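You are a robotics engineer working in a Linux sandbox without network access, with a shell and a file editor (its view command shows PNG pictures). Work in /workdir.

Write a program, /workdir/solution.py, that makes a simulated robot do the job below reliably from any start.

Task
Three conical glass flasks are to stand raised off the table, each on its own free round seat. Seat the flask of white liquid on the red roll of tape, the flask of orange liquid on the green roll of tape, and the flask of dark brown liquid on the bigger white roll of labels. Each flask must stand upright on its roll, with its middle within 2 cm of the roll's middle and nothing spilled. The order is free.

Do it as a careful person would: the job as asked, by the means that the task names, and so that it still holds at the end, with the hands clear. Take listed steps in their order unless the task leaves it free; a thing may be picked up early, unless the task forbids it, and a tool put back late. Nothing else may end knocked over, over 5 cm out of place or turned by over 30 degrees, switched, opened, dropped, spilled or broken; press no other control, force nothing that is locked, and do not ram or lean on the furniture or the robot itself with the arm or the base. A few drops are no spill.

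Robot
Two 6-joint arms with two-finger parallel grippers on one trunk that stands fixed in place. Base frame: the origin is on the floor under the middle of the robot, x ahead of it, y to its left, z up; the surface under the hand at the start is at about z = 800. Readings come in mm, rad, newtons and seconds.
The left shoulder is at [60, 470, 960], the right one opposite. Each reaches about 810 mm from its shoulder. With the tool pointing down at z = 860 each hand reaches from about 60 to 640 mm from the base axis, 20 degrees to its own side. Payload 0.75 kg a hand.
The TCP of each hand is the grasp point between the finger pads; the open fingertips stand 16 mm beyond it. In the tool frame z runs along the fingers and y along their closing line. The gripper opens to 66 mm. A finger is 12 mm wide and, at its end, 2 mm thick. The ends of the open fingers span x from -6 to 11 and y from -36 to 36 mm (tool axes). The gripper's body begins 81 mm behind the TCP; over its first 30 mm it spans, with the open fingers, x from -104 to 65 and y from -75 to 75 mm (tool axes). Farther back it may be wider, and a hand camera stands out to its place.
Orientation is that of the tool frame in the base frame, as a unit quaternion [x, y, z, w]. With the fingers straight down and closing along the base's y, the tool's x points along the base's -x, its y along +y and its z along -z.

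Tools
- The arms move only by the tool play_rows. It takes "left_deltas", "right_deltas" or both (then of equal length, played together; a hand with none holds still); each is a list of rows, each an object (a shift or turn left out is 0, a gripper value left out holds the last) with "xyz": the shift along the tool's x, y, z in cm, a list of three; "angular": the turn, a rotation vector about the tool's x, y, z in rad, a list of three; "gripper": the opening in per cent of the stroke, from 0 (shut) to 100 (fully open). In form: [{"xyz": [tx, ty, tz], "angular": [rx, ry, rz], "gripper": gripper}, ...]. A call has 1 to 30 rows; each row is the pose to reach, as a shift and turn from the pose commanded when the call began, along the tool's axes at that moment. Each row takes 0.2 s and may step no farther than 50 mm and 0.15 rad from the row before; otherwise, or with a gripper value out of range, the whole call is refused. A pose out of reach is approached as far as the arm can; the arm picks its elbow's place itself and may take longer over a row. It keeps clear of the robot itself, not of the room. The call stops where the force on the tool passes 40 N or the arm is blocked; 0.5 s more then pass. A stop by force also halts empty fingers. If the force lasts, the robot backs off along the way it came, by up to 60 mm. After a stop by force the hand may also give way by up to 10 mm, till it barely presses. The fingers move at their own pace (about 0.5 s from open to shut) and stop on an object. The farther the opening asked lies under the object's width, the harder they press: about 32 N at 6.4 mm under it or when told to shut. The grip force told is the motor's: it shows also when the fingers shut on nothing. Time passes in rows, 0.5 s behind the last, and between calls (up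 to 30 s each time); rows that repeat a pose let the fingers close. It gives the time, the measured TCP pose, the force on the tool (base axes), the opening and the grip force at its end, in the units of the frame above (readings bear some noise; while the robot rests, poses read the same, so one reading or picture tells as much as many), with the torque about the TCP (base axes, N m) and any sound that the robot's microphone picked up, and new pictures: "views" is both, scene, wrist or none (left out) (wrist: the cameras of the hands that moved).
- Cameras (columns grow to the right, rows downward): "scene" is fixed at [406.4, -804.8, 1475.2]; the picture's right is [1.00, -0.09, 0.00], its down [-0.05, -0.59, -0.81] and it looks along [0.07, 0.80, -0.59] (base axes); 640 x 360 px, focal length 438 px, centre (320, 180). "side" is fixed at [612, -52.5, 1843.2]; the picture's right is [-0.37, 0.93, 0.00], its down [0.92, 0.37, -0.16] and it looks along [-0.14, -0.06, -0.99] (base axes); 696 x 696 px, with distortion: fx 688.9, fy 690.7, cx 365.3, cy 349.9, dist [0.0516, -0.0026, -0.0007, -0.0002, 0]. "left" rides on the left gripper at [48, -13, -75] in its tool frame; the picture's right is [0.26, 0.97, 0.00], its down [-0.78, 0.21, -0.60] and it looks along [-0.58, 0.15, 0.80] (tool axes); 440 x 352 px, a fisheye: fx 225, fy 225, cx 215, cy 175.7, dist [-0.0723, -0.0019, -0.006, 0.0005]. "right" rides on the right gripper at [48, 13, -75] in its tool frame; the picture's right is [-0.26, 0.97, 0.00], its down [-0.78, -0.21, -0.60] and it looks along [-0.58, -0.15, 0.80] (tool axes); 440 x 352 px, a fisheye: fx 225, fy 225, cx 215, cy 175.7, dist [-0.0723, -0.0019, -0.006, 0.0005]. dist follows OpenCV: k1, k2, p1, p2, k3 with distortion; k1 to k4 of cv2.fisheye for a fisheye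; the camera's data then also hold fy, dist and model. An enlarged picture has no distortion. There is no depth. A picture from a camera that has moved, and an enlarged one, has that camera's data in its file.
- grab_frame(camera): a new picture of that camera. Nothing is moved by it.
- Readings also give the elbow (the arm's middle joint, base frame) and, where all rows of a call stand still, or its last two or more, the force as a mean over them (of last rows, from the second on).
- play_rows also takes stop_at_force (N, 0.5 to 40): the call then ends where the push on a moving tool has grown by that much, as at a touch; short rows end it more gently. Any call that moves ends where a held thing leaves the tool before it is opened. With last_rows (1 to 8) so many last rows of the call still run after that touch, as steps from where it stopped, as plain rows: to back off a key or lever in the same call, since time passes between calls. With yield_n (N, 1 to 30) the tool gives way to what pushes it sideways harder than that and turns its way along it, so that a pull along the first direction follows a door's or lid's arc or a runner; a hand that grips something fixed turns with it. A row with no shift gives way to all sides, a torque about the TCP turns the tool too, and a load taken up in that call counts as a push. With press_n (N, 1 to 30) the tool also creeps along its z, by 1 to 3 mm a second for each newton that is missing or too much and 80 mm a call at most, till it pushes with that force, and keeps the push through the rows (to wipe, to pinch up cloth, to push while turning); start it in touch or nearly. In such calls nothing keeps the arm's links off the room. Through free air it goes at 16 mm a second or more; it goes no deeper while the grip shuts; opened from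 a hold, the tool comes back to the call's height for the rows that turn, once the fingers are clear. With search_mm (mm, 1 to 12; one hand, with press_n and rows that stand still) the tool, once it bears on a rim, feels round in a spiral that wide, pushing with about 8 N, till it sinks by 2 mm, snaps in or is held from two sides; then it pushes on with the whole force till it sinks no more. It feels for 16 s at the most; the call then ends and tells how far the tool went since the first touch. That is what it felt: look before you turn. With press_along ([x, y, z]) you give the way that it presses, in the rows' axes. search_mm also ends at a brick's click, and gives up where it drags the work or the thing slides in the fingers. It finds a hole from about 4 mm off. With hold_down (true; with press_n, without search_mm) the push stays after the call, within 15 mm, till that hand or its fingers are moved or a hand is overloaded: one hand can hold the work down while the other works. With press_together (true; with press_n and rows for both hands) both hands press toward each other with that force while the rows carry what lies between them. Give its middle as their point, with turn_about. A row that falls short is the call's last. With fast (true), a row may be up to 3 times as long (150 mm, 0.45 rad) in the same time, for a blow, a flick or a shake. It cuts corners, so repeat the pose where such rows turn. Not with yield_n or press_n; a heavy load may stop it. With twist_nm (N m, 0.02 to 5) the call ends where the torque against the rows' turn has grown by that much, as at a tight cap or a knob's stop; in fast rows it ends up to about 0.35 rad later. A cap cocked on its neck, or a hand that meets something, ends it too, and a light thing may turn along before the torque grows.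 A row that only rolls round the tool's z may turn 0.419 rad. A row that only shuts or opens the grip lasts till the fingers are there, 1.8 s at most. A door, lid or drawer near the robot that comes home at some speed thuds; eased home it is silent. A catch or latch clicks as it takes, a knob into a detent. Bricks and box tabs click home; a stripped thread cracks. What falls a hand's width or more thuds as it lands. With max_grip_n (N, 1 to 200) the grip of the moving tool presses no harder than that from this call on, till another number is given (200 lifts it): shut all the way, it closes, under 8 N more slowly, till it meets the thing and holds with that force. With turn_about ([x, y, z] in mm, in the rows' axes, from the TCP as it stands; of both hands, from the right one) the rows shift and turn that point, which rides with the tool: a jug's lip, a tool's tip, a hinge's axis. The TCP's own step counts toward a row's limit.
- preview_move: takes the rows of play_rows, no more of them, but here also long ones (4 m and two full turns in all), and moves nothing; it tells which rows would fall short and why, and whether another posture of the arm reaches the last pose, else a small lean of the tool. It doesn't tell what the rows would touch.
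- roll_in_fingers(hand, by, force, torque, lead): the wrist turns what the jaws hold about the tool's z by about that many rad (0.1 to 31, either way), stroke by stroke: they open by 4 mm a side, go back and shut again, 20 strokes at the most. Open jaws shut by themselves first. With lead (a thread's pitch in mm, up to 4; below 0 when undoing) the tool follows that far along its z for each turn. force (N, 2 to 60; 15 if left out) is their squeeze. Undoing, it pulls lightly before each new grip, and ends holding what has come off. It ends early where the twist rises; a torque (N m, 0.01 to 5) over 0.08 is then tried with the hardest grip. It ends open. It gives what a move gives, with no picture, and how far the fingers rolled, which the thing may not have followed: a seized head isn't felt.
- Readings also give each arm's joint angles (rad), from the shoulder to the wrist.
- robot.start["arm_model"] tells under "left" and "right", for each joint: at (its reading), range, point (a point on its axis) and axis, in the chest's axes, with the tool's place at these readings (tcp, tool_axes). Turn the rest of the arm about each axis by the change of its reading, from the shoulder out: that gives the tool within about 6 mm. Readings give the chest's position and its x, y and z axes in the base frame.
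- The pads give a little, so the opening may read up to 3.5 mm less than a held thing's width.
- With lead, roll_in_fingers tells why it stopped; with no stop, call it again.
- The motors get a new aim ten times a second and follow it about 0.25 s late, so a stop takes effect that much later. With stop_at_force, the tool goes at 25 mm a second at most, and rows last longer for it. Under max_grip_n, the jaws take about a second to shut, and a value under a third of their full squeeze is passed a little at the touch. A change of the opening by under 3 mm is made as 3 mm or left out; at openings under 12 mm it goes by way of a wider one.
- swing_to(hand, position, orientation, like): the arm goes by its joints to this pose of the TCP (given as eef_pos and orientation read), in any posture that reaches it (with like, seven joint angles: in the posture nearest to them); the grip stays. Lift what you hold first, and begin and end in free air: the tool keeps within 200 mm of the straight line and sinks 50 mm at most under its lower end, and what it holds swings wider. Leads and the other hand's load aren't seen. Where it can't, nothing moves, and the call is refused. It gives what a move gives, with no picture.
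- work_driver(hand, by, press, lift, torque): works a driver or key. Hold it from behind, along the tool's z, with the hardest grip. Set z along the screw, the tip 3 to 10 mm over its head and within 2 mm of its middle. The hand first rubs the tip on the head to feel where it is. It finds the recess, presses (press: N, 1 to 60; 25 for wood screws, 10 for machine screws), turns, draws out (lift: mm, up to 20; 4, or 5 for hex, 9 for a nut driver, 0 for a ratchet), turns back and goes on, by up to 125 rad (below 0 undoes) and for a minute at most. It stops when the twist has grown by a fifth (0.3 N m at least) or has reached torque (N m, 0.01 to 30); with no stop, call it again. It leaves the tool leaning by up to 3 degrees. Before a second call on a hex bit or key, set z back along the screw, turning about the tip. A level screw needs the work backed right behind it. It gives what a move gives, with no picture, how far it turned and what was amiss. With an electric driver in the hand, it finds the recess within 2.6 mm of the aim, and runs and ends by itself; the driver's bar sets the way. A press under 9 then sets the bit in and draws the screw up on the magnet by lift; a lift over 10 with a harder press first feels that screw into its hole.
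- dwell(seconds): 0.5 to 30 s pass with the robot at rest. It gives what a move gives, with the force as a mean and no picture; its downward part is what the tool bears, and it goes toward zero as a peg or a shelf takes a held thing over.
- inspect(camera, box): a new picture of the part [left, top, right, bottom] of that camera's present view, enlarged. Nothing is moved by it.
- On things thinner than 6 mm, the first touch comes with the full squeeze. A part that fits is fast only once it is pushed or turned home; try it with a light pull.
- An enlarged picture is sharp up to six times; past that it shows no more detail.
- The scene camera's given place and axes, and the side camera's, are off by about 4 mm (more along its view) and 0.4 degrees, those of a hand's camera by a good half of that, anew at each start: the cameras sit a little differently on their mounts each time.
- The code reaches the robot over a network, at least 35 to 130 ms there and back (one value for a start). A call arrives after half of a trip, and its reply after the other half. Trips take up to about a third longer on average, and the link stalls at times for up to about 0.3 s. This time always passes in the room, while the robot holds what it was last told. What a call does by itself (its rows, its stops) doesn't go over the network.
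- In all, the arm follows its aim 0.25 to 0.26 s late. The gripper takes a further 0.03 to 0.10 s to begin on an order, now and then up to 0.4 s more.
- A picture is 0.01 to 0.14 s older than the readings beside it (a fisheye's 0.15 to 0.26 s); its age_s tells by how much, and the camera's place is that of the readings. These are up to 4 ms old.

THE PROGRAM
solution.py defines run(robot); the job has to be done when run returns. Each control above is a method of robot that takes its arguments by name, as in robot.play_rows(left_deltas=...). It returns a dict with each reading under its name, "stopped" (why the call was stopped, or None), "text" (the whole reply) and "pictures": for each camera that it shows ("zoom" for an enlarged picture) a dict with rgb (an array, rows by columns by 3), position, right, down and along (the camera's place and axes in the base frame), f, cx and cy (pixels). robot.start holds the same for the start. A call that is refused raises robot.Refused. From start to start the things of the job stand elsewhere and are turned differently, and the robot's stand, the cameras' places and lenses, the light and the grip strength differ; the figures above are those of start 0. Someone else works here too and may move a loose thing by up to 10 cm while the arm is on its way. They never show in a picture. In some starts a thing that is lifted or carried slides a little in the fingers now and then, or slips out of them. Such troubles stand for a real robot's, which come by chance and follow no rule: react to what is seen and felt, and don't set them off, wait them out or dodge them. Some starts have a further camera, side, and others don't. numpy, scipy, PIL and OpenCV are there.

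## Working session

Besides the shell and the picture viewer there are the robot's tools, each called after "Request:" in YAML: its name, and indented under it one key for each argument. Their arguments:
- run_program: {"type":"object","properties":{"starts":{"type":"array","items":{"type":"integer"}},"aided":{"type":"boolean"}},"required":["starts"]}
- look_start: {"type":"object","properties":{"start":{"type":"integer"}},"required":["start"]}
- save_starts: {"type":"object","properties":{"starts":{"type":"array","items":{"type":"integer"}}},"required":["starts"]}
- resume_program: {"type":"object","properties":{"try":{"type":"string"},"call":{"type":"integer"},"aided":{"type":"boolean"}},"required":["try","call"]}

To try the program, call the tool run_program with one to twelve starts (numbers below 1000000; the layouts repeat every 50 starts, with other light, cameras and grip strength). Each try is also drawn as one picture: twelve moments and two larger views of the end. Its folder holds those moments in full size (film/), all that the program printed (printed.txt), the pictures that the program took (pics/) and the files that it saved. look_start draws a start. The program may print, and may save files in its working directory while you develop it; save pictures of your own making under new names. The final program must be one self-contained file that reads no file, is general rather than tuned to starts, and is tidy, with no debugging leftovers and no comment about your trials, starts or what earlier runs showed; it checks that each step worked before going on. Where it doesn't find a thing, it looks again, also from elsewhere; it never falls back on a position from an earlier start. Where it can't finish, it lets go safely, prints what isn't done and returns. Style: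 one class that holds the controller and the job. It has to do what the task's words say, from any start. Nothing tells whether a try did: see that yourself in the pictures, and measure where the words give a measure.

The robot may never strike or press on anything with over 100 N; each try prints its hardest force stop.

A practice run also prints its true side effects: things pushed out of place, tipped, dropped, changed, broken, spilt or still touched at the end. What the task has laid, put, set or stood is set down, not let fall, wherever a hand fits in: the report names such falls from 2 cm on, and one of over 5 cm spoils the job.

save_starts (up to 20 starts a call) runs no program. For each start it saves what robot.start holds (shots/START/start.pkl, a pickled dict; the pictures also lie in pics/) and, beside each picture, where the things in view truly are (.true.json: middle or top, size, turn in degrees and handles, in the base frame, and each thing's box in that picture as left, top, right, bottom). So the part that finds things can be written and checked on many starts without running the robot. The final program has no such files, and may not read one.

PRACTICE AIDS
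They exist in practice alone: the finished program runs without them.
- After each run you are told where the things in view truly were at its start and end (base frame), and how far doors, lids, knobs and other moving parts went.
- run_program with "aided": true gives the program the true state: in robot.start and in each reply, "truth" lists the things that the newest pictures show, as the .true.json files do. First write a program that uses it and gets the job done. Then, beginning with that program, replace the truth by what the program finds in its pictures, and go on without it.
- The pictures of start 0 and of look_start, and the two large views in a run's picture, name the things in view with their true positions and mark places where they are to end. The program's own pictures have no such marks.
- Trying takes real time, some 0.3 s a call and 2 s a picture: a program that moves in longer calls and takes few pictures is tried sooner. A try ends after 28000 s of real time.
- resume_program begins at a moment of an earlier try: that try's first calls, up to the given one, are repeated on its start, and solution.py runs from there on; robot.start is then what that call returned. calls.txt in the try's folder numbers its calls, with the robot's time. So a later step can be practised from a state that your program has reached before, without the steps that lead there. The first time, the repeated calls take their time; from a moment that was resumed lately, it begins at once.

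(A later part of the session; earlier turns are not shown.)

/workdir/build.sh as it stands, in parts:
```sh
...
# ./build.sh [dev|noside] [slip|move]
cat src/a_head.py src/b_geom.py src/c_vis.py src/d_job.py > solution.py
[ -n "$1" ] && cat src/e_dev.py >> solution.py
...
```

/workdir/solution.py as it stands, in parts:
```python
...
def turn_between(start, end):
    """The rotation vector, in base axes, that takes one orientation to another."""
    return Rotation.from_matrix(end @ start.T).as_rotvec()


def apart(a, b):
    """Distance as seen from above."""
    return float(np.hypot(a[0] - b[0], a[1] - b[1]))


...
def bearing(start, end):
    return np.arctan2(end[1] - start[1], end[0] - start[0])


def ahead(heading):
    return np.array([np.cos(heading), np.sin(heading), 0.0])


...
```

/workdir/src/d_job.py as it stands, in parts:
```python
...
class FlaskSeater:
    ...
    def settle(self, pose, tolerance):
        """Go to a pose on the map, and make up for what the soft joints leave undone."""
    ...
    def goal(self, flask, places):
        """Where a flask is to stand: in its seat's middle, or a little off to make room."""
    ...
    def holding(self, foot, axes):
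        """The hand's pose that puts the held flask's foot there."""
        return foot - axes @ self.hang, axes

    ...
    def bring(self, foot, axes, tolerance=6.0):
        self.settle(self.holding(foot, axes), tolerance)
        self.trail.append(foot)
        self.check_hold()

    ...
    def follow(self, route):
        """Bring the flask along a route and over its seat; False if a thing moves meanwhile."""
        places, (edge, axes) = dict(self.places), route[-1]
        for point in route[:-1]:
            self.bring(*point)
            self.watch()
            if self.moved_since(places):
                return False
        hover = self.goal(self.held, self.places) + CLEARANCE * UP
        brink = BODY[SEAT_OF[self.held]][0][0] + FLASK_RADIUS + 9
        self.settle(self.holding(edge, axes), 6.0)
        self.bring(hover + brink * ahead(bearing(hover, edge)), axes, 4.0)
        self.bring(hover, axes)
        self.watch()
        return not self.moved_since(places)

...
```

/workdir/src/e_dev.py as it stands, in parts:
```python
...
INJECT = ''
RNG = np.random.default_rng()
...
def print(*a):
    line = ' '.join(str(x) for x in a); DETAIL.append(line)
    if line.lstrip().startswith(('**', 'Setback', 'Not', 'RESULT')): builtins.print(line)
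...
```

View /workdir/runs/017_start1201/film.png

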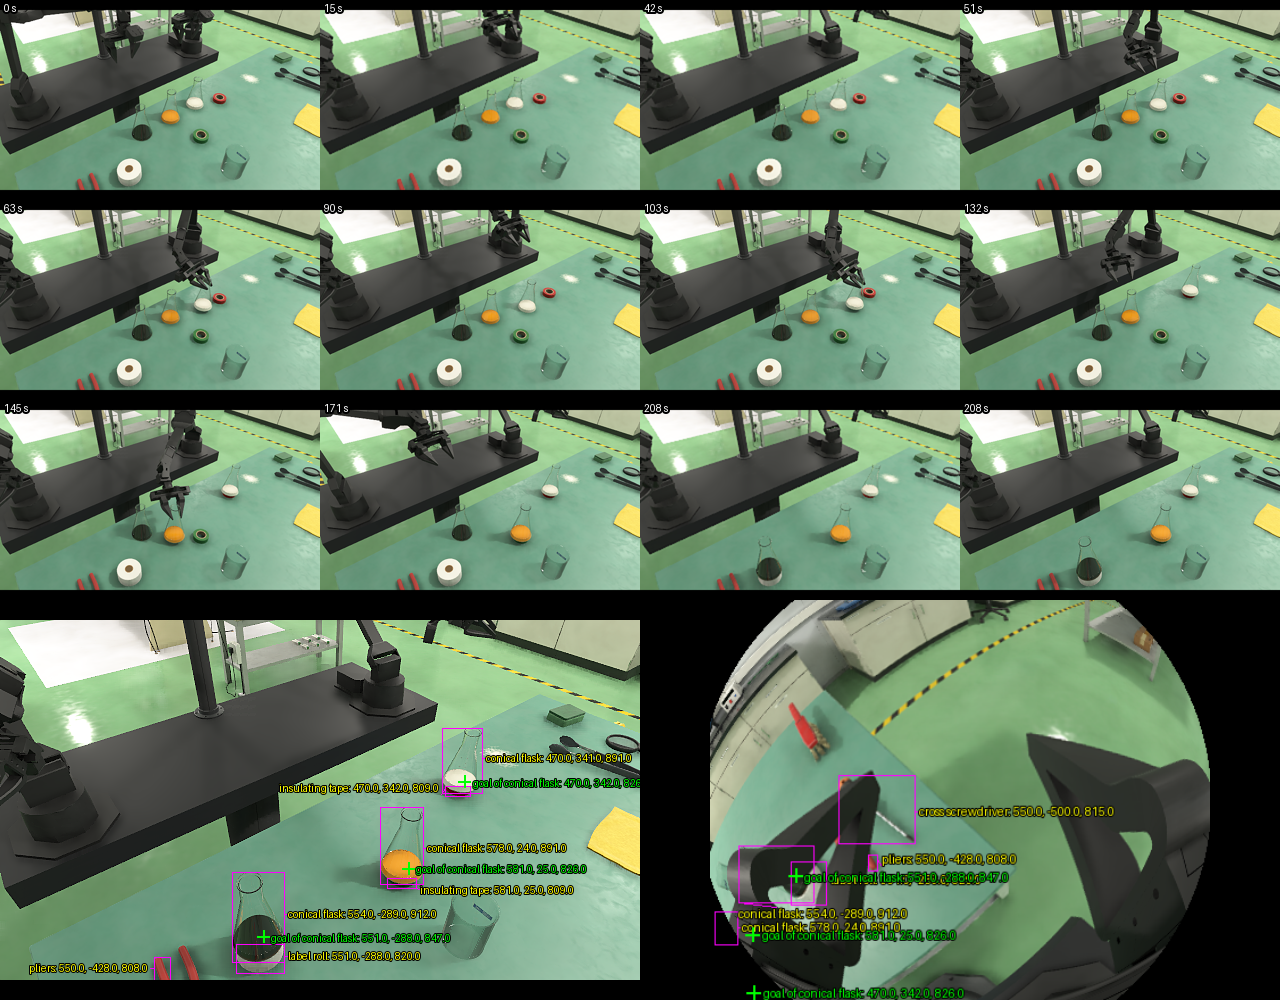

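```bash
cd /workdir && ls runs/017_start1201 && cut -c1-220 runs/017_start1201/calls.txt | sed -n 1,130p; ls runs/017_start1201/pics | head -80; ls; cat src/e_dev.py
```

```text
calls.txt
film
film.png
pics
printed.txt
solution.py
1 1.8 s swing_to
2 4.1 s swing_to
3 6.0 s swing_to
4 8.4 s swing_to
5 8.4 s grab_frame
6 8.6 s grab_frame
7 9.9 s grab_frame
8 10.0 s grab_frame
9 11.7 s swing_to
10 14.9 s play_rows
11 15.0 s grab_frame
12 15.1 s grab_frame
13 15.8 s grab_frame
14 18.7 s play_rows
15 18.8 s grab_frame
16 18.9 s grab_frame
17 19.5 s grab_frame
18 21.5 s play_rows
19 21.6 s grab_frame
20 23.4 s play_rows
21 23.4 s grab_frame
22 25.2 s play_rows
23 25.3 s grab_frame
24 26.2 s play_rows
25 27.1 s play_rows
26 27.1 s grab_frame
27 27.3 s grab_frame
28 27.4 s grab_frame
29 29.0 s play_rows
30 29.1 s grab_frame
31 30.3 s dwell
32 30.3 s grab_frame
33 31.2 s play_rows
34 32.0 s play_rows
35 33.0 s play_rows
36 35.2 s play_rows
37 36.2 s play_rows
38 37.8 s play_rows
39 41.7 s play_rows
40 41.8 s grab_frame
41 41.9 s grab_frame
42 43.7 s swing_to
43 47.0 s play_rows
44 47.0 s grab_frame
45 47.1 s grab_frame
46 47.7 s grab_frame
47 50.7 s play_rows
48 50.8 s grab_frame
49 50.9 s grab_frame
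50 51.4 s grab_frame
51 53.3 s play_rows
52 53.4 s grab_frame
53 55.1 s play_rows
54 55.2 s grab_frame
55 56.8 s play_rows
56 56.8 s grab_frame
57 57.7 s play_rows
58 58.5 s play_rows
59 58.5 s grab_frame
60 58.7 s grab_frame
61 58.8 s grab_frame
62 60.5 s play_rows
63 60.5 s grab_frame
64 60.7 s grab_frame
65 60.8 s grab_frame
66 62.5 s play_rows
67 62.5 s grab_frame
68 62.7 s grab_frame
69 62.8 s grab_frame
70 64.2 s play_rows
71 65.2 s play_rows
72 65.2 s grab_frame
73 67.3 s play_rows
74 67.4 s grab_frame
75 68.5 s dwell
76 68.7 s grab_frame
77 69.7 s play_rows
78 72.3 s play_rows
79 73.2 s play_rows
80 74.0 s play_rows
81 74.8 s play_rows
82 75.6 s play_rows
83 76.4 s play_rows
84 78.4 s play_rows
85 79.4 s play_rows
86 80.8 s play_rows
87 84.6 s play_rows
88 84.7 s grab_frame
89 84.8 s grab_frame
90 86.4 s swing_to
91 89.4 s play_rows
92 89.5 s grab_frame
93 89.6 s grab_frame
94 90.1 s grab_frame
95 93.1 s play_rows
96 93.1 s grab_frame
97 93.3 s grab_frame
98 93.8 s grab_frame
99 95.7 s play_rows
100 95.8 s grab_frame
101 97.5 s play_rows
102 97.6 s grab_frame
103 99.3 s play_rows
104 99.4 s grab_frame
105 100.2 s play_rows
106 100.3 s grab_frame
107 100.5 s grab_frame
108 100.6 s grab_frame
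109 102.4 s play_rows
110 102.5 s grab_frame
111 102.7 s grab_frame
112 102.8 s grab_frame
113 104.6 s play_rows
114 104.7 s grab_frame
115 104.8 s grab_frame
116 104.9 s grab_frame
117 106.4 s play_rows
118 107.4 s play_rows
119 107.5 s grab_frame
120 109.3 s play_rows
121 109.4 s grab_frame
122 109.5 s grab_frame
123 109.7 s grab_frame
124 110.9 s play_rows
125 111.7 s play_rows
126 112.5 s play_rows
127 113.3 s play_rows
128 114.2 s play_rows
129 114.9 s play_rows
130 115.0 s grab_frame
000_left.json
000_left.png
000_right.json
000_right.png
000_scene.json
000_scene.png
000_side.json
000_side.png
006_side.json
006_side.png
007_scene.json
007_scene.png
008_side.json
008_side.png
009_scene.json
009_scene.png
012_side.json
012_side.png
014_scene.json
014_scene.png
015_left.json
015_left.png
017_side.json
017_side.png
018_scene.json
018_scene.png
019_left.json
019_left.png
021_left.json
021_left.png
023_left.json
023_left.png
026_left.json
026_left.png
029_left.json
029_left.png
030_side.json
030_side.png
031_scene.json
031_scene.png
033_left.json
033_left.png
035_left.json
035_left.png
045_side.json
045_side.png
046_scene.json
046_scene.png
050_side.json
050_side.png
051_scene.json
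051_scene.png
052_left.json
052_left.png
054_side.json
054_side.png
055_scene.json
055_scene.png
056_left.json
056_left.png
058_left.json
058_left.png
060_left.json
060_left.png
063_left.json
063_left.png
066_left.json
066_left.png
067_side.json
067_side.png
068_scene.json
068_scene.png
070_left.json
070_left.png
071_side.json
071_side.png
072_scene.json
072_scene.png
074_left.json
074_left.png
__pycache__
base.py
build.sh
calib.py
calib2.py
cstat.py
data.py
dbg_beaker.py
dbg_clutter.py
dbg_hold.py
dbg_lead.py
dbg_look.py
dbg_reach.py
dbg_rim.py
dbg_rim2.py
dbg_white.py
fric.py
kin.py
lib.py
m2.py
mkheld.py
mont.py
pics
rim_dev.py
rim_dev2.py
runs
shots
show.py
solution.py
src
src_v1
start0
test_fix.py
test_hand.py
test_plan.py
test_plan0.py
tmp
vis0.py


# ---- dev only
import pickle, time
from scipy.optimize import linear_sum_assignment
np.set_printoptions(precision=1, suppress=True, linewidth=220)
NO_SIDE = False
INJECT = ''
RNG = np.random.default_rng()
import builtins
DETAIL = []; LEADS = []
def print(*a):
    line = ' '.join(str(x) for x in a); DETAIL.append(line)
    if line.lstrip().startswith(('**', 'Setback', 'Not', 'RESULT')): builtins.print(line)
KIND = {'conical flask': ['dark', 'orange', 'white'], 'insulating tape': ['green', 'red'], 'label roll': ['label']}
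class Spy:
    def __init__(self, robot):
        self.r = robot; self.start = robot.start; self.Refused = robot.Refused; self.T = {}; self.tilt = {}; self.job = None; self.clock = 0; self.log = []; self.other = {}
        self.fresh = set()
        self.note(robot.start)
    def note(self, rep):
        self.clock = rep.get('clock', self.clock); j = self.job
        th = rep.get('truth') or []
        for kind, names in KIND.items():
            ts = [t for t in th if t['name'] == kind]
            if not ts: continue
            feet = []
            for t in ts:
                c = np.array(t['centre'], float); feet.append(np.array([c[0], c[1], c[2] - (72 if 'flask' in kind else t['size'][2] / 2)]))
            if names[0] not in self.T:
                if len(ts) == len(names):
                    for n, f in zip(names, sorted(feet, key=lambda f: f[1])): self.T[n] = f
                continue
            ref = [j.foot() if j and j.held == n else self.T[n] for n in names]
            D = np.array([[np.sqrt(apart(a, b)) for a in ref] for b in feet])
            for i, k in zip(*linear_sum_assignment(D)):
                n = names[k]
                if j and n != j.held and n != getattr(j, 'just', None) and np.linalg.norm(self.T[n] - feet[i]) > 6:
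                    print(f'  ** MOVED {n} {self.T[n]} -> {feet[i]} tilt {ts[i]["tilt"]} t {self.clock} tcp {j.read_pose()[0]} dist {np.linalg.norm(j.read_pose()[0] - self.T[n]):.0f} held {j.held}')
                self.T[n] = feet[i]; self.tilt[n] = ts[i]['tilt']; self.fresh.add(n)
        for t in th:
            if t['name'] not in KIND and 'centre' in t:
                o = self.other.setdefault(t['name'], t['centre'])
                if np.linalg.norm(np.subtract(o, t['centre'])) > 4: print('  ** OTHER MOVED', t['name'], o, t['centre'], self.clock); self.other[t['name']] = t['centre']
    def __getattr__(self, name):
        def call(**kw):
            rep = getattr(self.r, name)(**kw); self.note(rep); j = self.job
            if name in ('grab_frame', 'inspect'):
                self.log.append(dict(cam=kw['camera'], pic=next(iter(rep['pictures'].values())), hand=j.hand, read=j.read_pose(), skew={k: v.copy() for k, v in j.skew.items()},
                                     places=dict(j.places), T=dict(self.T), tilt=dict(self.tilt), held=j.held, hang=j.hang, upright=j.upright, clock=self.clock, stage=j.stage))
            else:
                self.fresh = set()
                odd = [(k, rep[k]) for k in rep if k not in self.start and k not in ('pictures', 'truth') and 'allow a turn' not in k and 'mean force' not in k and 'so far' not in k]
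                if rep['stopped'] or odd: print('  ** STOP', self.clock, rep['stopped'], odd)
            return rep
        return call
class Dev(FlaskSeater):
    stage = ''
    def err(self, n):
        return self.places[n] - self.robot.T[n] if n in self.robot.T and n in self.places else None
    def plan(self, flasks):
        if INJECT == 'move' and flasks and len(flasks) not in self.injected:
            self.injected += (len(flasks),); f = super().plan(flasks)[0]; n = RNG.choice([f, SEAT_OF[f]])
            for _ in range(99):
                q = self.places[n] + RNG.uniform(20, 100) * ahead(RNG.uniform(0, 7))
                if least_gap(q, self.obstacles(n), 42, 100) > 15 and 380 < q[0] < 700: self.places[n] = q; print('  ** INJECT move', n, q - self.robot.T[n]); break
        t = time.process_time(); p = super().plan(flasks); self.just = None
        print('MAP', ' '.join(f'{n}{self.places[n].round()}' + (f'e{self.err(n)[:2].round()}' if self.robot.T else '') for n in self.places).replace('.', ''))
        if p: print('PLAN', p[0], p[1], 'pitch', round(np.degrees(p[2])), 'head', round(np.degrees(bearing([0, 0], p[3][:, 2]))), 't', self.robot.clock, 'cpu %.1f' % (time.process_time() - t))
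        return p
    def survey(self, views):
        m = super().survey(views)
        if m and not self.held: print('  missing', m)
        self.last_missing = m
        return m
    def look(self, doubt):
        self.stage = 'look'; v, feet = super().look(doubt); s = self.skew[self.hand]
        print(f'  look {doubt:.0f} rot', np.degrees(s[:3]), 'shift', s[3:], ' '.join(f'{n}:{apart(f, self.places[n]):.0f}' for n, f in feet.items()))
        self.stage = ''
        return v, feet
    def settle(self, pose, tol):
        self.errs = []; self.quiet = True
        try: super().settle(pose, tol)
        finally: self.quiet = False; print('  settle', *self.errs)
    quiet = False
    def glide(self, poses, step=15.0):
        q0 = np.array(self.reading[self.hand + '_joint angles']); l0 = self.lead()
        super().glide(poses, step)
        LEADS.append(dict(hand=self.hand, q0=q0, q=np.array(self.reading[self.hand + '_joint angles']), l0=l0, lead=self.lead(), held=self.held, step=step, stage=self.stage, err=self.pose()[0] - poses[-1][0], slack=self.slack[self.hand].copy()))
        e = self.pose()[0] - poses[-1][0]
        if self.quiet: self.errs.append(e)
        elif self.stage == 'down': self.zs.append(self.foot()[2])
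        elif step <= 15: print('  glide', e)
    def measure_hold(self):
        h0 = self.hang; out = super().measure_hold(); self.just = self.held
        neck = self.hang + GRIP_HEIGHT * self.upright
        if np.linalg.norm(h0 - self.hang) > 7: print('  ** SLID', self.held, self.hang - h0, 't', self.robot.clock)
        print('  hold w', self.reading[self.hand + '_gripper_width'], 'neck', neck, 'NO RIM' if h0 is self.hang else '', 'slid %.1f' % np.linalg.norm(h0 - self.hang), 'foot', self.foot(), 't', self.robot.clock, *(('zerr %.1f' % (self.foot() - self.robot.T[self.held])[2], 'tilt', self.robot.tilt[self.held]) if self.held in self.robot.fresh else ()))
        return out
    def moved_since(self, places):
        m = super().moved_since(places)
        for n in m: print('  ** MAP JUMP', n, places[n], '->', self.places[n], 'err', self.err(n), 't', self.robot.clock)
        return m
    injected = ()
    def play(self, aims, **extra):
        if self.inject is not None and not extra:
            k, self.inject = self.inject, None; (start, frame) = self.aim
            w = self.reading[self.hand + '_gripper_width']
            rows = [{"xyz": (frame.T @ (p - start) / 10).tolist(), "angular": (frame.T @ turn_between(frame, a)).tolist(), 'gripper': (w + 5) / .66 if k <= i < k + 2 else 0} for i, (p, a) in enumerate(aims)]
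            self.reading = self.robot.play_rows(**{self.hand + "_deltas": rows})
            if self.reading['stopped']: self.aim = self.read_pose(); raise RuntimeError(self.reading['stopped'])
            self.aim = aims[-1]; return
        super().play(aims, **extra)
    inject = None
    def bring(self, foot, axes, tolerance=6.0):
        if INJECT == 'slip' and apart(foot, self.seat_top(self.held)) < 1 and self.held not in self.injected:
            self.injected += (self.held,); self.inject = int(RNG.integers(0, 3)); print('  ** INJECT slip', self.held, 'row', self.inject, 't', self.robot.clock)
        super().bring(foot, axes, tolerance)
    def watch(self):
        f0 = self.foot(); super().watch(); T = self.robot.T; s = SEAT_OF[self.held]
        print('    follow', self.foot() - f0, 'missing', self.last_missing or '', *(('rel err', self.foot() - T[self.held] - self.err(s), 'tilt', self.robot.tilt[self.held]) if self.held in self.robot.fresh else ()))
    def lower(self, level):
        self.zs = []; self.stage = 'down'
        try: super().lower(level)
        finally: self.stage = ''; print('  down', np.array(self.zs) - level, 'xy', (self.foot() - self.seat_top(self.held))[:2])
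def run(robot):
    spy = Spy(robot); job = Dev(spy); spy.job = job
    if NO_SIDE: job.fixed = ['scene']
    try: job.run()
    finally:
        pickle.dump(spy.log, open('log.pkl', 'wb')); pickle.dump(LEADS, open('leads.pkl', 'wb'))
        if spy.T: print('RESULT', *[f'{f}: {apart(spy.T[f], spy.T[s]):.0f} (est {apart(job.places[f], job.places[s]):.0f}) z {spy.T[f][2] - 800:.0f} tilt {spy.tilt[f]};' for f, s in SEAT_OF.items()], 't', spy.clock)
        open('detail.txt', 'w').write('\n'.join(DETAIL))
```

```bash
cd /workdir && ls runs/017_start1201/pics | grep png | sed -n 36,56p | tr '\n' ' '; python3 - <<'E'
import cv2,glob,numpy as np,os
d='runs/017_start1201/pics/'
fs=sorted(glob.glob(d+'*.png'))
sel=[f for f in fs if 66<=int(os.path.basename(f)[:3])<=100]
print([os.path.basename(f) for f in sel])
L=[f for f in sel if 'left' in f][:6]
ims=[]
for f in L:
    im=cv2.imread(f); cv2.putText(im,os.path.basename(f),(5,20),0,0.6,(0,255,255),2); ims.append(im)
while len(ims)<6: ims.append(np.zeros_like(ims[0]))
cv2.imwrite('tmp/s1201.png',np.vstack([np.hstack(ims[:3]),np.hstack(ims[3:6])]))
E
```

```text
068_scene.png 070_left.png 071_side.png 072_scene.png 074_left.png 075_side.png 076_scene.png 079_left.png 081_left.png 084_left.png 099_side.png 100_scene.png 103_side.png 104_scene.png 105_left.png 107_side.png 108_scene.png 109_left.png 111_left.png 113_left.png 116_left.png ['066_left.png', '067_side.png', '068_scene.png', '070_left.png', '071_side.png', '072_scene.png', '074_left.png', '075_side.png', '076_scene.png', '079_left.png', '081_left.png', '084_left.png', '099_side.png', '100_scene.png']
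```

View /workdir/tmp/s1201.png

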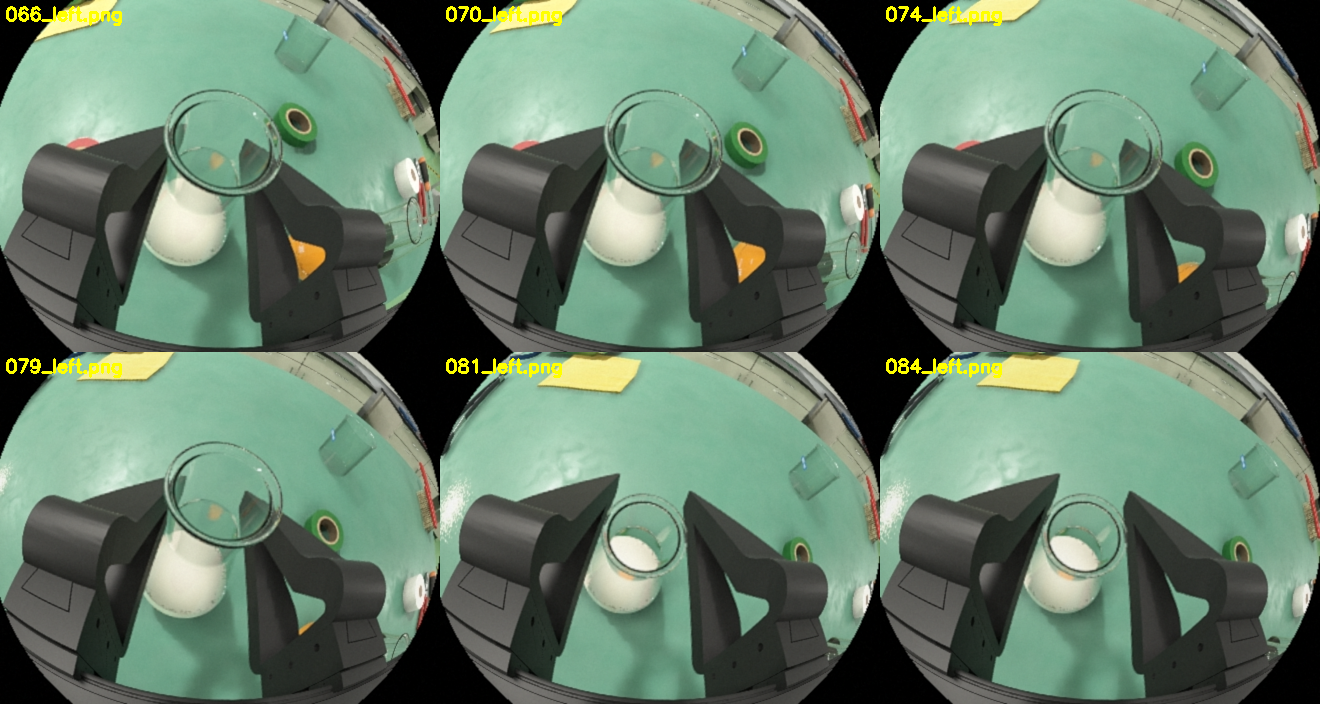

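```bash
cd /workdir && cp solution.py tmp/solution_v2_23of24.py && cp -r src src_v2 && python3 - <<'E'
p='src/d_job.py'; s=open(p).read()
old='''        self.settle(self.holding(edge, axes), 6.0)
        self.bring(hover + brink * ahead(bearing(hover, edge)), axes, 4.0)
        self.bring(hover, axes)
'''
new='''        self.settle(self.holding(edge, axes), 6.0)
        # The hold is checked halfway too, lest a flask that slips down shove its seat along.
        for distance, tolerance in ((brink, 4.0), (brink / 2, 10.0), (0.0, 6.0)):
            self.bring(hover + distance * ahead(bearing(hover, edge)), axes, tolerance)
'''
assert old in s
open(p,'w').write(s.replace(old,new))
p='src/e_dev.py'; s=open(p).read()
old=s[s.index("        if INJECT == 'slip' and"):s.index("        super().bring(foot, axes, tolerance)")]
new='''        d = apart(foot, self.goal(self.held, self.places)); n = self.injected.count(self.held)
        if INJECT == 'slip' and ((n == 0 and 30 < d < 55) or (n == 1 and d < 1)):
            self.injected += (self.held,); self.inject = int(RNG.integers(0, 2)); print('  ** INJECT slip', self.held, 'to', round(d), 'row', self.inject, 't', self.robot.clock)
'''
s=s.replace(old,new)
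old=s[s.index("            rows = [{\"xyz\""):s.index("            self.reading = self.robot.play_rows(**{self.hand")]
new='''            aims = list(aims); aims = ([self.aim] if k == 0 else []) + aims + [aims[-1]] * (len(aims) < 4)
            rows = [{"xyz": (frame.T @ (p - start) / 10).tolist(), "angular": (frame.T @ turn_between(frame, a)).tolist(), 'gripper': (w + 6) / .66 if i < 2 else 0} for i, (p, a) in enumerate(aims)]
'''
s=s.replace(old,new)
open(p,'w').write(s)
E
cat build.sh; ./build.sh dev slip && python3 -c "import solution" && grep -n "INJECT =" solution.py; head -60 runs/012_start*/printed.txt | cut -c1-200 | head -90
```

```text
#!/bin/sh
# ./build.sh [dev|noside] [slip|move]
cat src/a_head.py src/b_geom.py src/c_vis.py src/d_job.py > solution.py
[ -n "$1" ] && cat src/e_dev.py >> solution.py
[ "$1" = noside ] && sed -i 's/^NO_SIDE = False/NO_SIDE = True/' solution.py
[ -n "$2" ] && sed -i "s/^INJECT = ''/INJECT = '$2'/" solution.py
python -m py_compile solution.py
1033:INJECT = 'slip'
1087:        if INJECT == 'move' and flasks and len(flasks) not in self.injected:
1143:        if INJECT == 'slip' and ((n == 0 and 30 < d < 55) or (n == 1 and d < 1)):
==> runs/012_start17/printed.txt <==
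  ** INJECT slip white row 1 t 36.5
Setback of the left hand: the fingers do not hold the neck
  ** INJECT slip orange row 2 t 115.7
  ** MOVED green [537.   50.  799.5] -> [552.   87.  799.5] tilt 0 t 117.6 tcp [517.1 -21.1 954.4] dist 172 held orange
  ** SLID orange [-18.4  -0.1   3.4] t 117.6
Setback of the left hand: the flask has slid in the fingers
  ** INJECT slip dark row 0 t 199.8
Setback of the right hand: the fingers do not hold the neck
Setback of the right hand: the flask of dark brown liquid is not where it was
Setback of the right hand: the flask of dark brown liquid is not where it was
Setback of the right hand: the flask of dark brown liquid is not where it was
Setback of the right hand: the flask of dark brown liquid is not where it was
Setback of the right hand: the flask of dark brown liquid is not where it was
Not done: the flask of dark brown liquid is not seated on the label roll.
RESULT white: 4 (est 3) z 19 tilt 0; orange: 2 (est 3) z 19 tilt 0; dark: 158 (est 32) z -42 tilt 99; t 273.0

==> runs/012_start18/printed.txt <==
  ** INJECT slip white row 0 t 37.1
Setback of the left hand: the fingers do not hold the neck
  ** SLID white [-25.2   0.1  11.8] t 67.2
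Setback of the left hand: the flask has slid in the fingers
Setback of the left hand: there is no free spot for the flask
Setback of the left hand: there is no free spot for the flask
  ** INJECT slip orange row 2 t 149.2
  ** MOVED green [551.  -28.  799.5] -> [557.   36.  799.5] tilt 0 t 151.2 tcp [ 539.6 -111.1  956.6] dist 178 held orange
Setback of the right hand: the fingers do not hold the neck
  ** SLID dark [-13.8  -0.2   6.9] t 179.1
Setback of the right hand: the flask has slid in the fingers
  ** INJECT slip dark row 1 t 211.6
Setback of the right hand: the fingers do not hold the neck
Not done: the flask of orange liquid is not seated on the green tape.
RESULT white: 5 (est 2) z 19 tilt 0; orange: 86 (est 86) z 0 tilt 0; dark: 4 (est 4) z 40 tilt 0; t 260.9

==> runs/012_start20/printed.txt <==
  ** INJECT slip white row 0 t 36.1
Setback of the left hand: the fingers do not hold the neck
  ** INJECT slip orange row 1 t 116.8
Setback of the left hand: the fingers do not hold the neck
  ** INJECT slip dark row 0 t 158.6
Setback of the right hand: the fingers do not hold the neck
  ** SLID dark [ 7.2 -0.6 -2.1] t 224.1
RESULT white: 2 (est 1) z 19 tilt 0; orange: 1 (est 4) z 19 tilt 0; dark: 3 (est 1) z 40 tilt 0; t 246.5

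==> runs/012_start21/printed.txt <==
  ** INJECT slip white row 2 t 36.6
  ** MOVED red [649.   42.  799.5] -> [653.    1.  799.5] tilt 0 t 38.5 tcp [646.1 126.6 959.4] dist 181 held white
Setback of the left hand: the fingers do not hold the neck
  ** SLID orange [-19.8   0.4   1.6] t 75.1
Setback of the right hand: the flask has slid in the fingers
  ** INJECT slip orange row 1 t 113.9
Setback of the right hand: the fingers do not hold the neck
  ** INJECT slip dark row 0 t 237.4
Setback of the right hand: the fingers do not hold the neck
RESULT white: 1 (est 3) z 19 tilt 0; orange: 2 (est 1) z 19 tilt 0; dark: 3 (est 4) z 40 tilt 0; t 287.1
```

Request:
run_program:
  starts: [1,17,18,20,21,9]
  aided: true

```text
start 1: the program ran to its end; ended at 416 s after 440 calls; force stops 0; side effects: none; picture: runs/018_start1/film.png
truly, at the start (base frame, mm): conical flask middle [420.0, 150.0, 872.0], turned 180.0 degrees; insulating tape middle [470.0, 267.0, 809.0], turned 112.0 degrees; conical flask middle [420.0, 0.0, 872.0], turned 180.0 degrees; insulating tape middle [581.0, 24.0, 809.0], turned -67.0 degrees; conical flask middle [420.0, -150.0, 872.0], turned 180.0 degrees; label roll middle [551.0, -288.0, 820.0], turned -76.0 degrees
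truly, at the end (base frame, mm): conical flask middle [466.0, 298.0, 891.0], turned -146.0 degrees; insulating tape middle [464.0, 295.0, 809.0], turned 114.0 degrees; conical flask middle [588.0, 36.0, 891.0], turned -165.0 degrees; conical flask middle [553.0, -294.0, 912.0], turned 130.0 degrees; label roll middle [551.0, -294.0, 820.0], turned -77.0 degrees; cross screwdriver middle [550.0, -500.0, 815.0], turned -170.0 degrees; pliers middle [550.0, -428.0, 808.0], turned -5.0 degrees
  ** INJECT slip white to 41 row 0 t 36.2
Setback of the left hand: the fingers do not hold the neck
  ** INJECT slip white to 0 row 1 t 77.0
  ** MOVED red [470.  267.  799.5] -> [464.  295.  799.5] tilt 0 t 78.6 tcp [479.  230.2 953.3] dist 158 held white
  ** SLID white [-18.3  -0.1   7.8] t 78.6
Setback of the left hand: the flask has slid in the fingers
  ** INJECT slip orange to 41 row 1 t 168.0
Setback of the left hand: the fingers do not hold the neck
  ** INJECT slip orange to 0 row 0 t 210.8
  ** MOVED green [581.   24.  799.5] -> [586.   37.  799.5] tilt 0 t 212.9 tcp [566.2  -8.4 956. ] dist 161 held orange
  ** SLID orange [-18.4   0.8  12. ] t 214.6
Setback of the left hand: the flask has slid in the fingers
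  ** INJECT slip dark to 46 row 1 t 309.7
Setback of the right hand: the fingers do not hold the neck
  ** INJECT slip dark to 0 row 1 t 348.4
  ** SLID dark [-17.8   0.4   8.1] t 353.7
Setback of the right hand: the flask has slid in the fingers
RESULT white: 4 (est 2) z 19 tilt 0; orange: 3 (est 2) z 19 tilt 0; dark: 2 (est 3) z 40 tilt 0; t 415.7

start 17: the program ran to its end; ended at 371 s after 400 calls; force stops 0; side effects: conical flask tipped; spilled 18 ml or g; conical flask was dropped, not set down; something was spilt; picture: runs/018_start17/film.png
truly, at the start (base frame, mm): conical flask middle [420.0, 150.0, 872.0], turned -180.0 degrees; insulating tape middle [581.0, 185.0, 809.0], turned -117.0 degrees; conical flask middle [420.0, 0.0, 872.0], turned -180.0 degrees; insulating tape middle [537.0, 50.0, 809.0], turned 107.0 degrees; conical flask middle [420.0, -150.0, 872.0], turned -180.0 degrees; label roll middle [535.0, -260.0, 820.0], turned 6.0 degrees; pliers middle [550.0, -428.0, 808.0], turned -5.0 degrees
truly, at the end (base frame, mm): conical flask middle [586.0, 146.0, 891.0], turned 168.0 degrees; insulating tape middle [586.0, 144.0, 809.0], turned -119.0 degrees; conical flask middle [542.0, 59.0, 891.0], turned -130.0 degrees; conical flask middle [650.0, -134.0, 830.0], turned 93.0 degrees; label roll middle [535.0, -260.0, 820.0], turned 6.0 degrees; cross screwdriver middle [550.0, -500.0, 815.0], turned -170.0 degrees; pliers middle [550.0, -428.0, 808.0], turned -5.0 degrees
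  ** INJECT slip white to 41 row 1 t 36.6
Setback of the left hand: the fingers do not hold the neck
  ** SLID white [ 1.4 -0.6 -6.9] t 62.3
  ** INJECT slip white to 0 row 0 t 70.9
  ** MOVED red [581.  185.  799.5] -> [585.  144.  800.5] tilt 0 t 72.8 tcp [583.2 239.4 951. ] dist 161 held white
  ** SLID white [-14.3   0.3   7.6] t 72.8
Setback of the left hand: the flask has slid in the fingers
  ** INJECT slip orange to 41 row 1 t 153.9
Setback of the left hand: the fingers do not hold the neck
  ** INJECT slip orange to 0 row 0 t 193.2
  ** MOVED green [537.   50.  799.5] -> [541.   62.  799.5] tilt 0 t 195.1 tcp [529.9  18.1 948.5] dist 153 held orange
  ** SLID orange [-16.3   0.3   7.8] t 195.1
Setback of the left hand: the flask has slid in the fingers
  ** INJECT slip dark to 46 row 0 t 284.4
Setback of the right hand: the fingers do not hold the neck
Setback of the right hand: the flask of dark brown liquid is not where it was
Setback of the right hand: the flask of dark brown liquid is not where it was
Setback of the right hand: the flask of dark brown liquid is not where it was
Setback of the right hand: the flask of dark brown liquid is not where it was
Setback of the right hand: the flask of dark brown liquid is not where it was
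Not done: the flask of dark brown liquid is not seated on the label roll.
RESULT white: 2 (est 2) z 19 tilt 0; orange: 2 (est 3) z 19 tilt 0; dark: 171 (est 33) z -42 tilt 99; t 371.3

start 18: the program ran to its end; ended at 485 s after 565 calls; force stops 0; side effects: none; picture: runs/018_start18/film.png
truly, at the start (base frame, mm): conical flask middle [420.0, 50.0, 872.0], turned -180.0 degrees; insulating tape middle [609.0, 76.0, 809.0], turned 122.0 degrees; conical flask middle [420.0, -100.0, 872.0], turned -180.0 degrees; insulating tape middle [551.0, -28.0, 809.0], turned 70.0 degrees; conical flask middle [420.0, -250.0, 872.0], turned -180.0 degrees; label roll middle [644.0, -149.0, 820.0], turned 165.0 degrees; pliers middle [550.0, -528.0, 808.0], turned -5.0 degrees
truly, at the end (base frame, mm): conical flask middle [607.0, 78.0, 891.0], turned 120.0 degrees; insulating tape middle [607.0, 76.0, 809.0], turned 122.0 degrees; conical flask middle [552.0, -23.0, 891.0], turned -173.0 degrees; insulating tape middle [555.0, -25.0, 809.0], turned 69.0 degrees; conical flask middle [644.0, -148.0, 912.0], turned -124.0 degrees; label roll middle [643.0, -149.0, 820.0], turned 165.0 degrees; pliers middle [550.0, -528.0, 808.0], turned -5.0 degrees; cross screwdriver middle [550.0, -600.0, 815.0], turned -170.0 degrees; sponge middle [450.0, 790.0, 816.0]; tongs middle [645.0, 615.0, 815.0], turned -175.0 degrees
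  ** INJECT slip white to 41 row 0 t 36.3
Setback of the left hand: the fingers do not hold the neck
  ** INJECT slip white to 0 row 0 t 73.4
  ** SLID white [-14.3   0.6   6.5] t 76.5
Setback of the left hand: the flask has slid in the fingers
  ** SLID white [-16.9  -0.1   7.3] t 121.2
Setback of the left hand: the flask has slid in the fingers
  ** INJECT slip orange to 41 row 0 t 198.8
Setback of the left hand: the fingers do not hold the neck
  ** INJECT slip orange to 0 row 0 t 238.2
  ** SLID orange [-15.9  -0.2   3.6] t 239.9
Setback of the left hand: the flask has slid in the fingers
  ** SLID dark [-25.5  -0.1   6. ] t 320.3
Setback of the right hand: the flask has slid in the fingers
  ** SLID dark [-15.5   0.3   0.4] t 350.9
Setback of the right hand: the flask has slid in the fingers
  ** INJECT slip dark to 45 row 1 t 385.2
Setback of the right hand: the fingers do not hold the neck
  ** SLID dark [10.9  4.8  4. ] t 412.5
  ** INJECT slip dark to 0 row 0 t 423.3
  ** SLID dark [-13.6  -0.1   8.1] t 427.5
Setback of the right hand: the flask has slid in the fingers
  ** SLID dark [9.2 0.8 8.6] t 460.6
RESULT white: 2 (est 3) z 19 tilt 0; orange: 4 (est 4) z 19 tilt 0; dark: 1 (est 1) z 40 tilt 0; t 485.3

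start 20: the program ran to its end; ended at 398 s after 459 calls; force stops 0; side effects: none; picture: runs/018_start20/film.png
truly, at the start (base frame, mm): conical flask middle [420.0, 100.0, 872.0], turned 180.0 degrees; insulating tape middle [567.0, 193.0, 809.0], turned 50.0 degrees; conical flask middle [420.0, -50.0, 872.0], turned 180.0 degrees; insulating tape middle [591.0, -24.0, 809.0], turned 71.0 degrees; conical flask middle [420.0, -200.0, 872.0], turned 180.0 degrees; label roll middle [636.0, -224.0, 820.0], turned 41.0 degrees; pliers middle [550.0, -478.0, 808.0], turned -5.0 degrees
truly, at the end (base frame, mm): conical flask middle [562.0, 214.0, 891.0], turned -140.0 degrees; conical flask middle [603.0, -51.0, 891.0], turned 154.0 degrees; conical flask middle [636.0, -223.0, 912.0], turned 166.0 degrees; label roll middle [637.0, -222.0, 820.0], turned 41.0 degrees; pliers middle [550.0, -478.0, 808.0], turned -5.0 degrees; cross screwdriver middle [550.0, -550.0, 815.0], turned -170.0 degrees
  ** INJECT slip white to 41 row 1 t 35.1
Setback of the left hand: the fingers do not hold the neck
  ** INJECT slip white to 0 row 0 t 71.9
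  ** MOVED red [567.  193.  799.5] -> [565.  213.  799.5] tilt 0 t 73.8 tcp [567.2 146.9 962.1] dist 169 held white
  ** SLID white [-18.6   0.4  10.9] t 77.0
Setback of the left hand: the flask has slid in the fingers
  ** INJECT slip orange to 41 row 1 t 166.4
Setback of the right hand: the fingers do not hold the neck
  ** INJECT slip orange to 0 row 1 t 208.1
  ** MOVED green [591.  -24.  799.5] -> [604.  -49.  799.5] tilt 0 t 209.6 tcp [578.5  18.7 952. ] dist 159 held orange
  ** SLID orange [-19.4  -0.2   9.6] t 213.6
Setback of the right hand: the flask has slid in the fingers
  ** INJECT slip dark to 46 row 1 t 259.0
Setback of the right hand: the fingers do not hold the neck
  ** INJECT slip dark to 0 row 1 t 336.4
  ** SLID dark [-19.4   0.1  10.6] t 337.9
Setback of the right hand: the flask has slid in the fingers
RESULT white: 2 (est 2) z 19 tilt 0; orange: 1 (est 2) z 19 tilt 0; dark: 1 (est 0) z 40 tilt 0; t 397.5

start 21: the program ran to its end; ended at 414 s after 477 calls; force stops 0; side effects: insulating tape was pushed out of place; picture: runs/018_start21/film.png
truly, at the start (base frame, mm): conical flask middle [470.0, 100.0, 872.0], turned -180.0 degrees; insulating tape middle [649.0, 42.0, 809.0], turned -93.0 degrees; conical flask middle [470.0, -50.0, 872.0], turned -180.0 degrees; insulating tape middle [642.0, -86.0, 809.0], turned -159.0 degrees; conical flask middle [470.0, -200.0, 872.0], turned -180.0 degrees; label roll middle [628.0, -205.0, 820.0], turned 109.0 degrees
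truly, at the end (base frame, mm): conical flask middle [675.0, 83.0, 891.0], turned 170.0 degrees; conical flask middle [720.0, -144.0, 891.0], turned -135.0 degrees; insulating tape middle [717.0, -140.0, 809.0], turned -174.0 degrees; conical flask middle [630.0, -207.0, 912.0], turned -172.0 degrees; label roll middle [628.0, -205.0, 820.0], turned 109.0 degrees; pliers middle [600.0, -478.0, 808.0], turned -5.0 degrees; cross screwdriver middle [600.0, -550.0, 815.0], turned -170.0 degrees
  ** SLID orange [-19.1   0.6   4.2] t 33.4
Setback of the right hand: the flask has slid in the fingers
  ** INJECT slip orange to 41 row 1 t 69.6
  ** MOVED green [642.  -86.  799.5] -> [657.  -98.  799.5] tilt 0 t 71.2 tcp [576.5 -40.1 949.7] dist 170 held orange
  ** SLID orange [-32.9   0.9  10.1] t 71.2
Setback of the right hand: the flask has slid in the fingers
  ** MOVED green [658.  -98.  799.5] -> [ 709.  -132.   799.5] tilt 0 t 75.5 tcp [610.3 -64.6 980.5] dist 190 held orange
  ** STOP 75.5 stopped in row 7 (right hand): the held thing left the tool; the commanded pose is now the measured one [('stopped in row 7 (right hand)', 'the held thing left the tool; the commanded pose is now the measured one')]
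Setback of the right hand: stopped in row 7 (right hand): the held thing left the tool; the commanded pose is now the measured one
  ** INJECT slip orange to 0 row 1 t 111.4
  ** MOVED green [ 709.  -132.   799.5] -> [ 716.  -141.   800.5] tilt 0 t 112.9 tcp [ 679.1 -112.1  949.6] dist 154 held orange
  ** SLID orange [-20.7   0.9   3.4] t 112.9
Setback of the right hand: the flask has slid in the fingers
  ** INJECT slip white to 41 row 0 t 202.5
Setback of the left hand: the fingers do not hold the neck
  ** INJECT slip white to 0 row 0 t 241.2
  ** MOVED red [649.   42.  799.5] -> [670.   76.  799.5] tilt 0 t 242.9 tcp [627.    9.7 960.1] dist 165 held white
  ** SLID white [-21.6   0.2  12.5] t 246.8
Setback of the left hand: the flask has slid in the fingers
  ** MOVED red [673.   77.  800.5] -> [675.   83.  799.5] tilt 0 t 249.3 tcp [652.5  38.7 964. ] dist 169 held white
  ** INJECT slip dark to 46 row 1 t 330.2
Setback of the right hand: the fingers do not hold the neck
  ** STOP 364.3 stopped in row 3 (right hand): the held thing left the tool; the commanded pose is now the measured one [('stopped in row 3 (right hand)', 'the held thing left the tool; the commanded pose is now the measured one')]
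Setback of the right hand: stopped in row 3 (right hand): the held thing left the tool; the commanded pose is now the measured one
  ** INJECT slip dark to 0 row 1 t 397.9
RESULT white: 1 (est 1) z 19 tilt 0; orange: 5 (est 6) z 19 tilt 0; dark: 3 (est 4) z 40 tilt 0; t 413.8

start 9: the program ran to its end; ended at 471 s after 550 calls; force stops 1, the hardest at 40 N; side effects: none; picture: runs/018_start9/film.png
truly, at the start (base frame, mm): conical flask middle [420.0, 150.0, 872.0], turned 180.0 degrees; insulating tape middle [598.0, 256.0, 809.0], turned -145.0 degrees; conical flask middle [420.0, 0.0, 872.0], turned 180.0 degrees; insulating tape middle [656.0, 61.0, 809.0], turned 76.0 degrees; conical flask middle [420.0, -150.0, 872.0], turned 180.0 degrees; label roll middle [649.0, -216.0, 820.0], turned -147.0 degrees
truly, at the end (base frame, mm): conical flask middle [583.0, 288.0, 891.0], turned -140.0 degrees; insulating tape middle [586.0, 291.0, 809.0], turned -138.0 degrees; conical flask middle [667.0, 71.0, 891.0], turned -175.0 degrees; conical flask middle [656.0, -217.0, 912.0], turned 121.0 degrees; label roll middle [648.0, -216.0, 820.0], turned -147.0 degrees; cross screwdriver middle [550.0, -500.0, 815.0], turned -170.0 degrees; pliers middle [550.0, -428.0, 808.0], turned -5.0 degrees
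  ** INJECT slip white to 41 row 0 t 35.1
Setback of the left hand: the fingers do not hold the neck
  ** SLID white [-0.7 -0.1 -7. ] t 70.7
  ** INJECT slip white to 0 row 1 t 72.2
  ** MOVED red [598.  256.  799.5] -> [587.  287.  799.5] tilt 0 t 73.7 tcp [608.7 211.7 951.7] dist 159 held white
  ** SLID white [-12.8   1.2  14.9] t 73.7
Setback of the left hand: the flask has slid in the fingers
  ** SLID white [-18.    0.   10.1] t 116.9
Setback of the left hand: the flask has slid in the fingers
  ** INJECT slip orange to 41 row 1 t 198.0
Setback of the left hand: the fingers do not hold the neck
  ** INJECT slip orange to 0 row 0 t 235.2
  ** MOVED green [656.   61.  799.5] -> [661.   71.  799.5] tilt 0 t 237.0 tcp [624.7  25.6 949. ] dist 157 held orange
  ** SLID orange [-20.   -0.6   8.1] t 237.0
Setback of the left hand: the flask has slid in the fingers
  ** INJECT slip dark to 46 row 0 t 325.7
Setback of the right hand: the fingers do not hold the neck
  ** INJECT slip dark to 0 row 1 t 361.9
  ** SLID dark [-20.5  -1.4  20.4] t 367.2
Setback of the right hand: the flask has slid in the fingers
  ** STOP 410.6 stopped in row 2 (right hand): the force on the tool passed its limit at 40 N (the readings are from after the stop); the commanded pose is now the measured one [('stopped in row 2 (right hand)', 'the force on the tool passed its limit at 40 N (the readings are from after the stop); the commanded pose is now the measured one')]
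Setback of the right hand: stopped in row 2 (right hand): the force on the tool passed its limit at 40 N (the readings are from after the stop); the commanded pose is now the measured one
  ** SLID dark [ 1.3  5.5 -5.8] t 446.0
  ** SLID dark [-0.3 -0.3 -7.8] t 456.2
RESULT white: 4 (est 4) z 19 tilt 0; orange: 7 (est 4) z 19 tilt 0; dark: 8 (est 8) z 40 tilt 0; t 471.2
```

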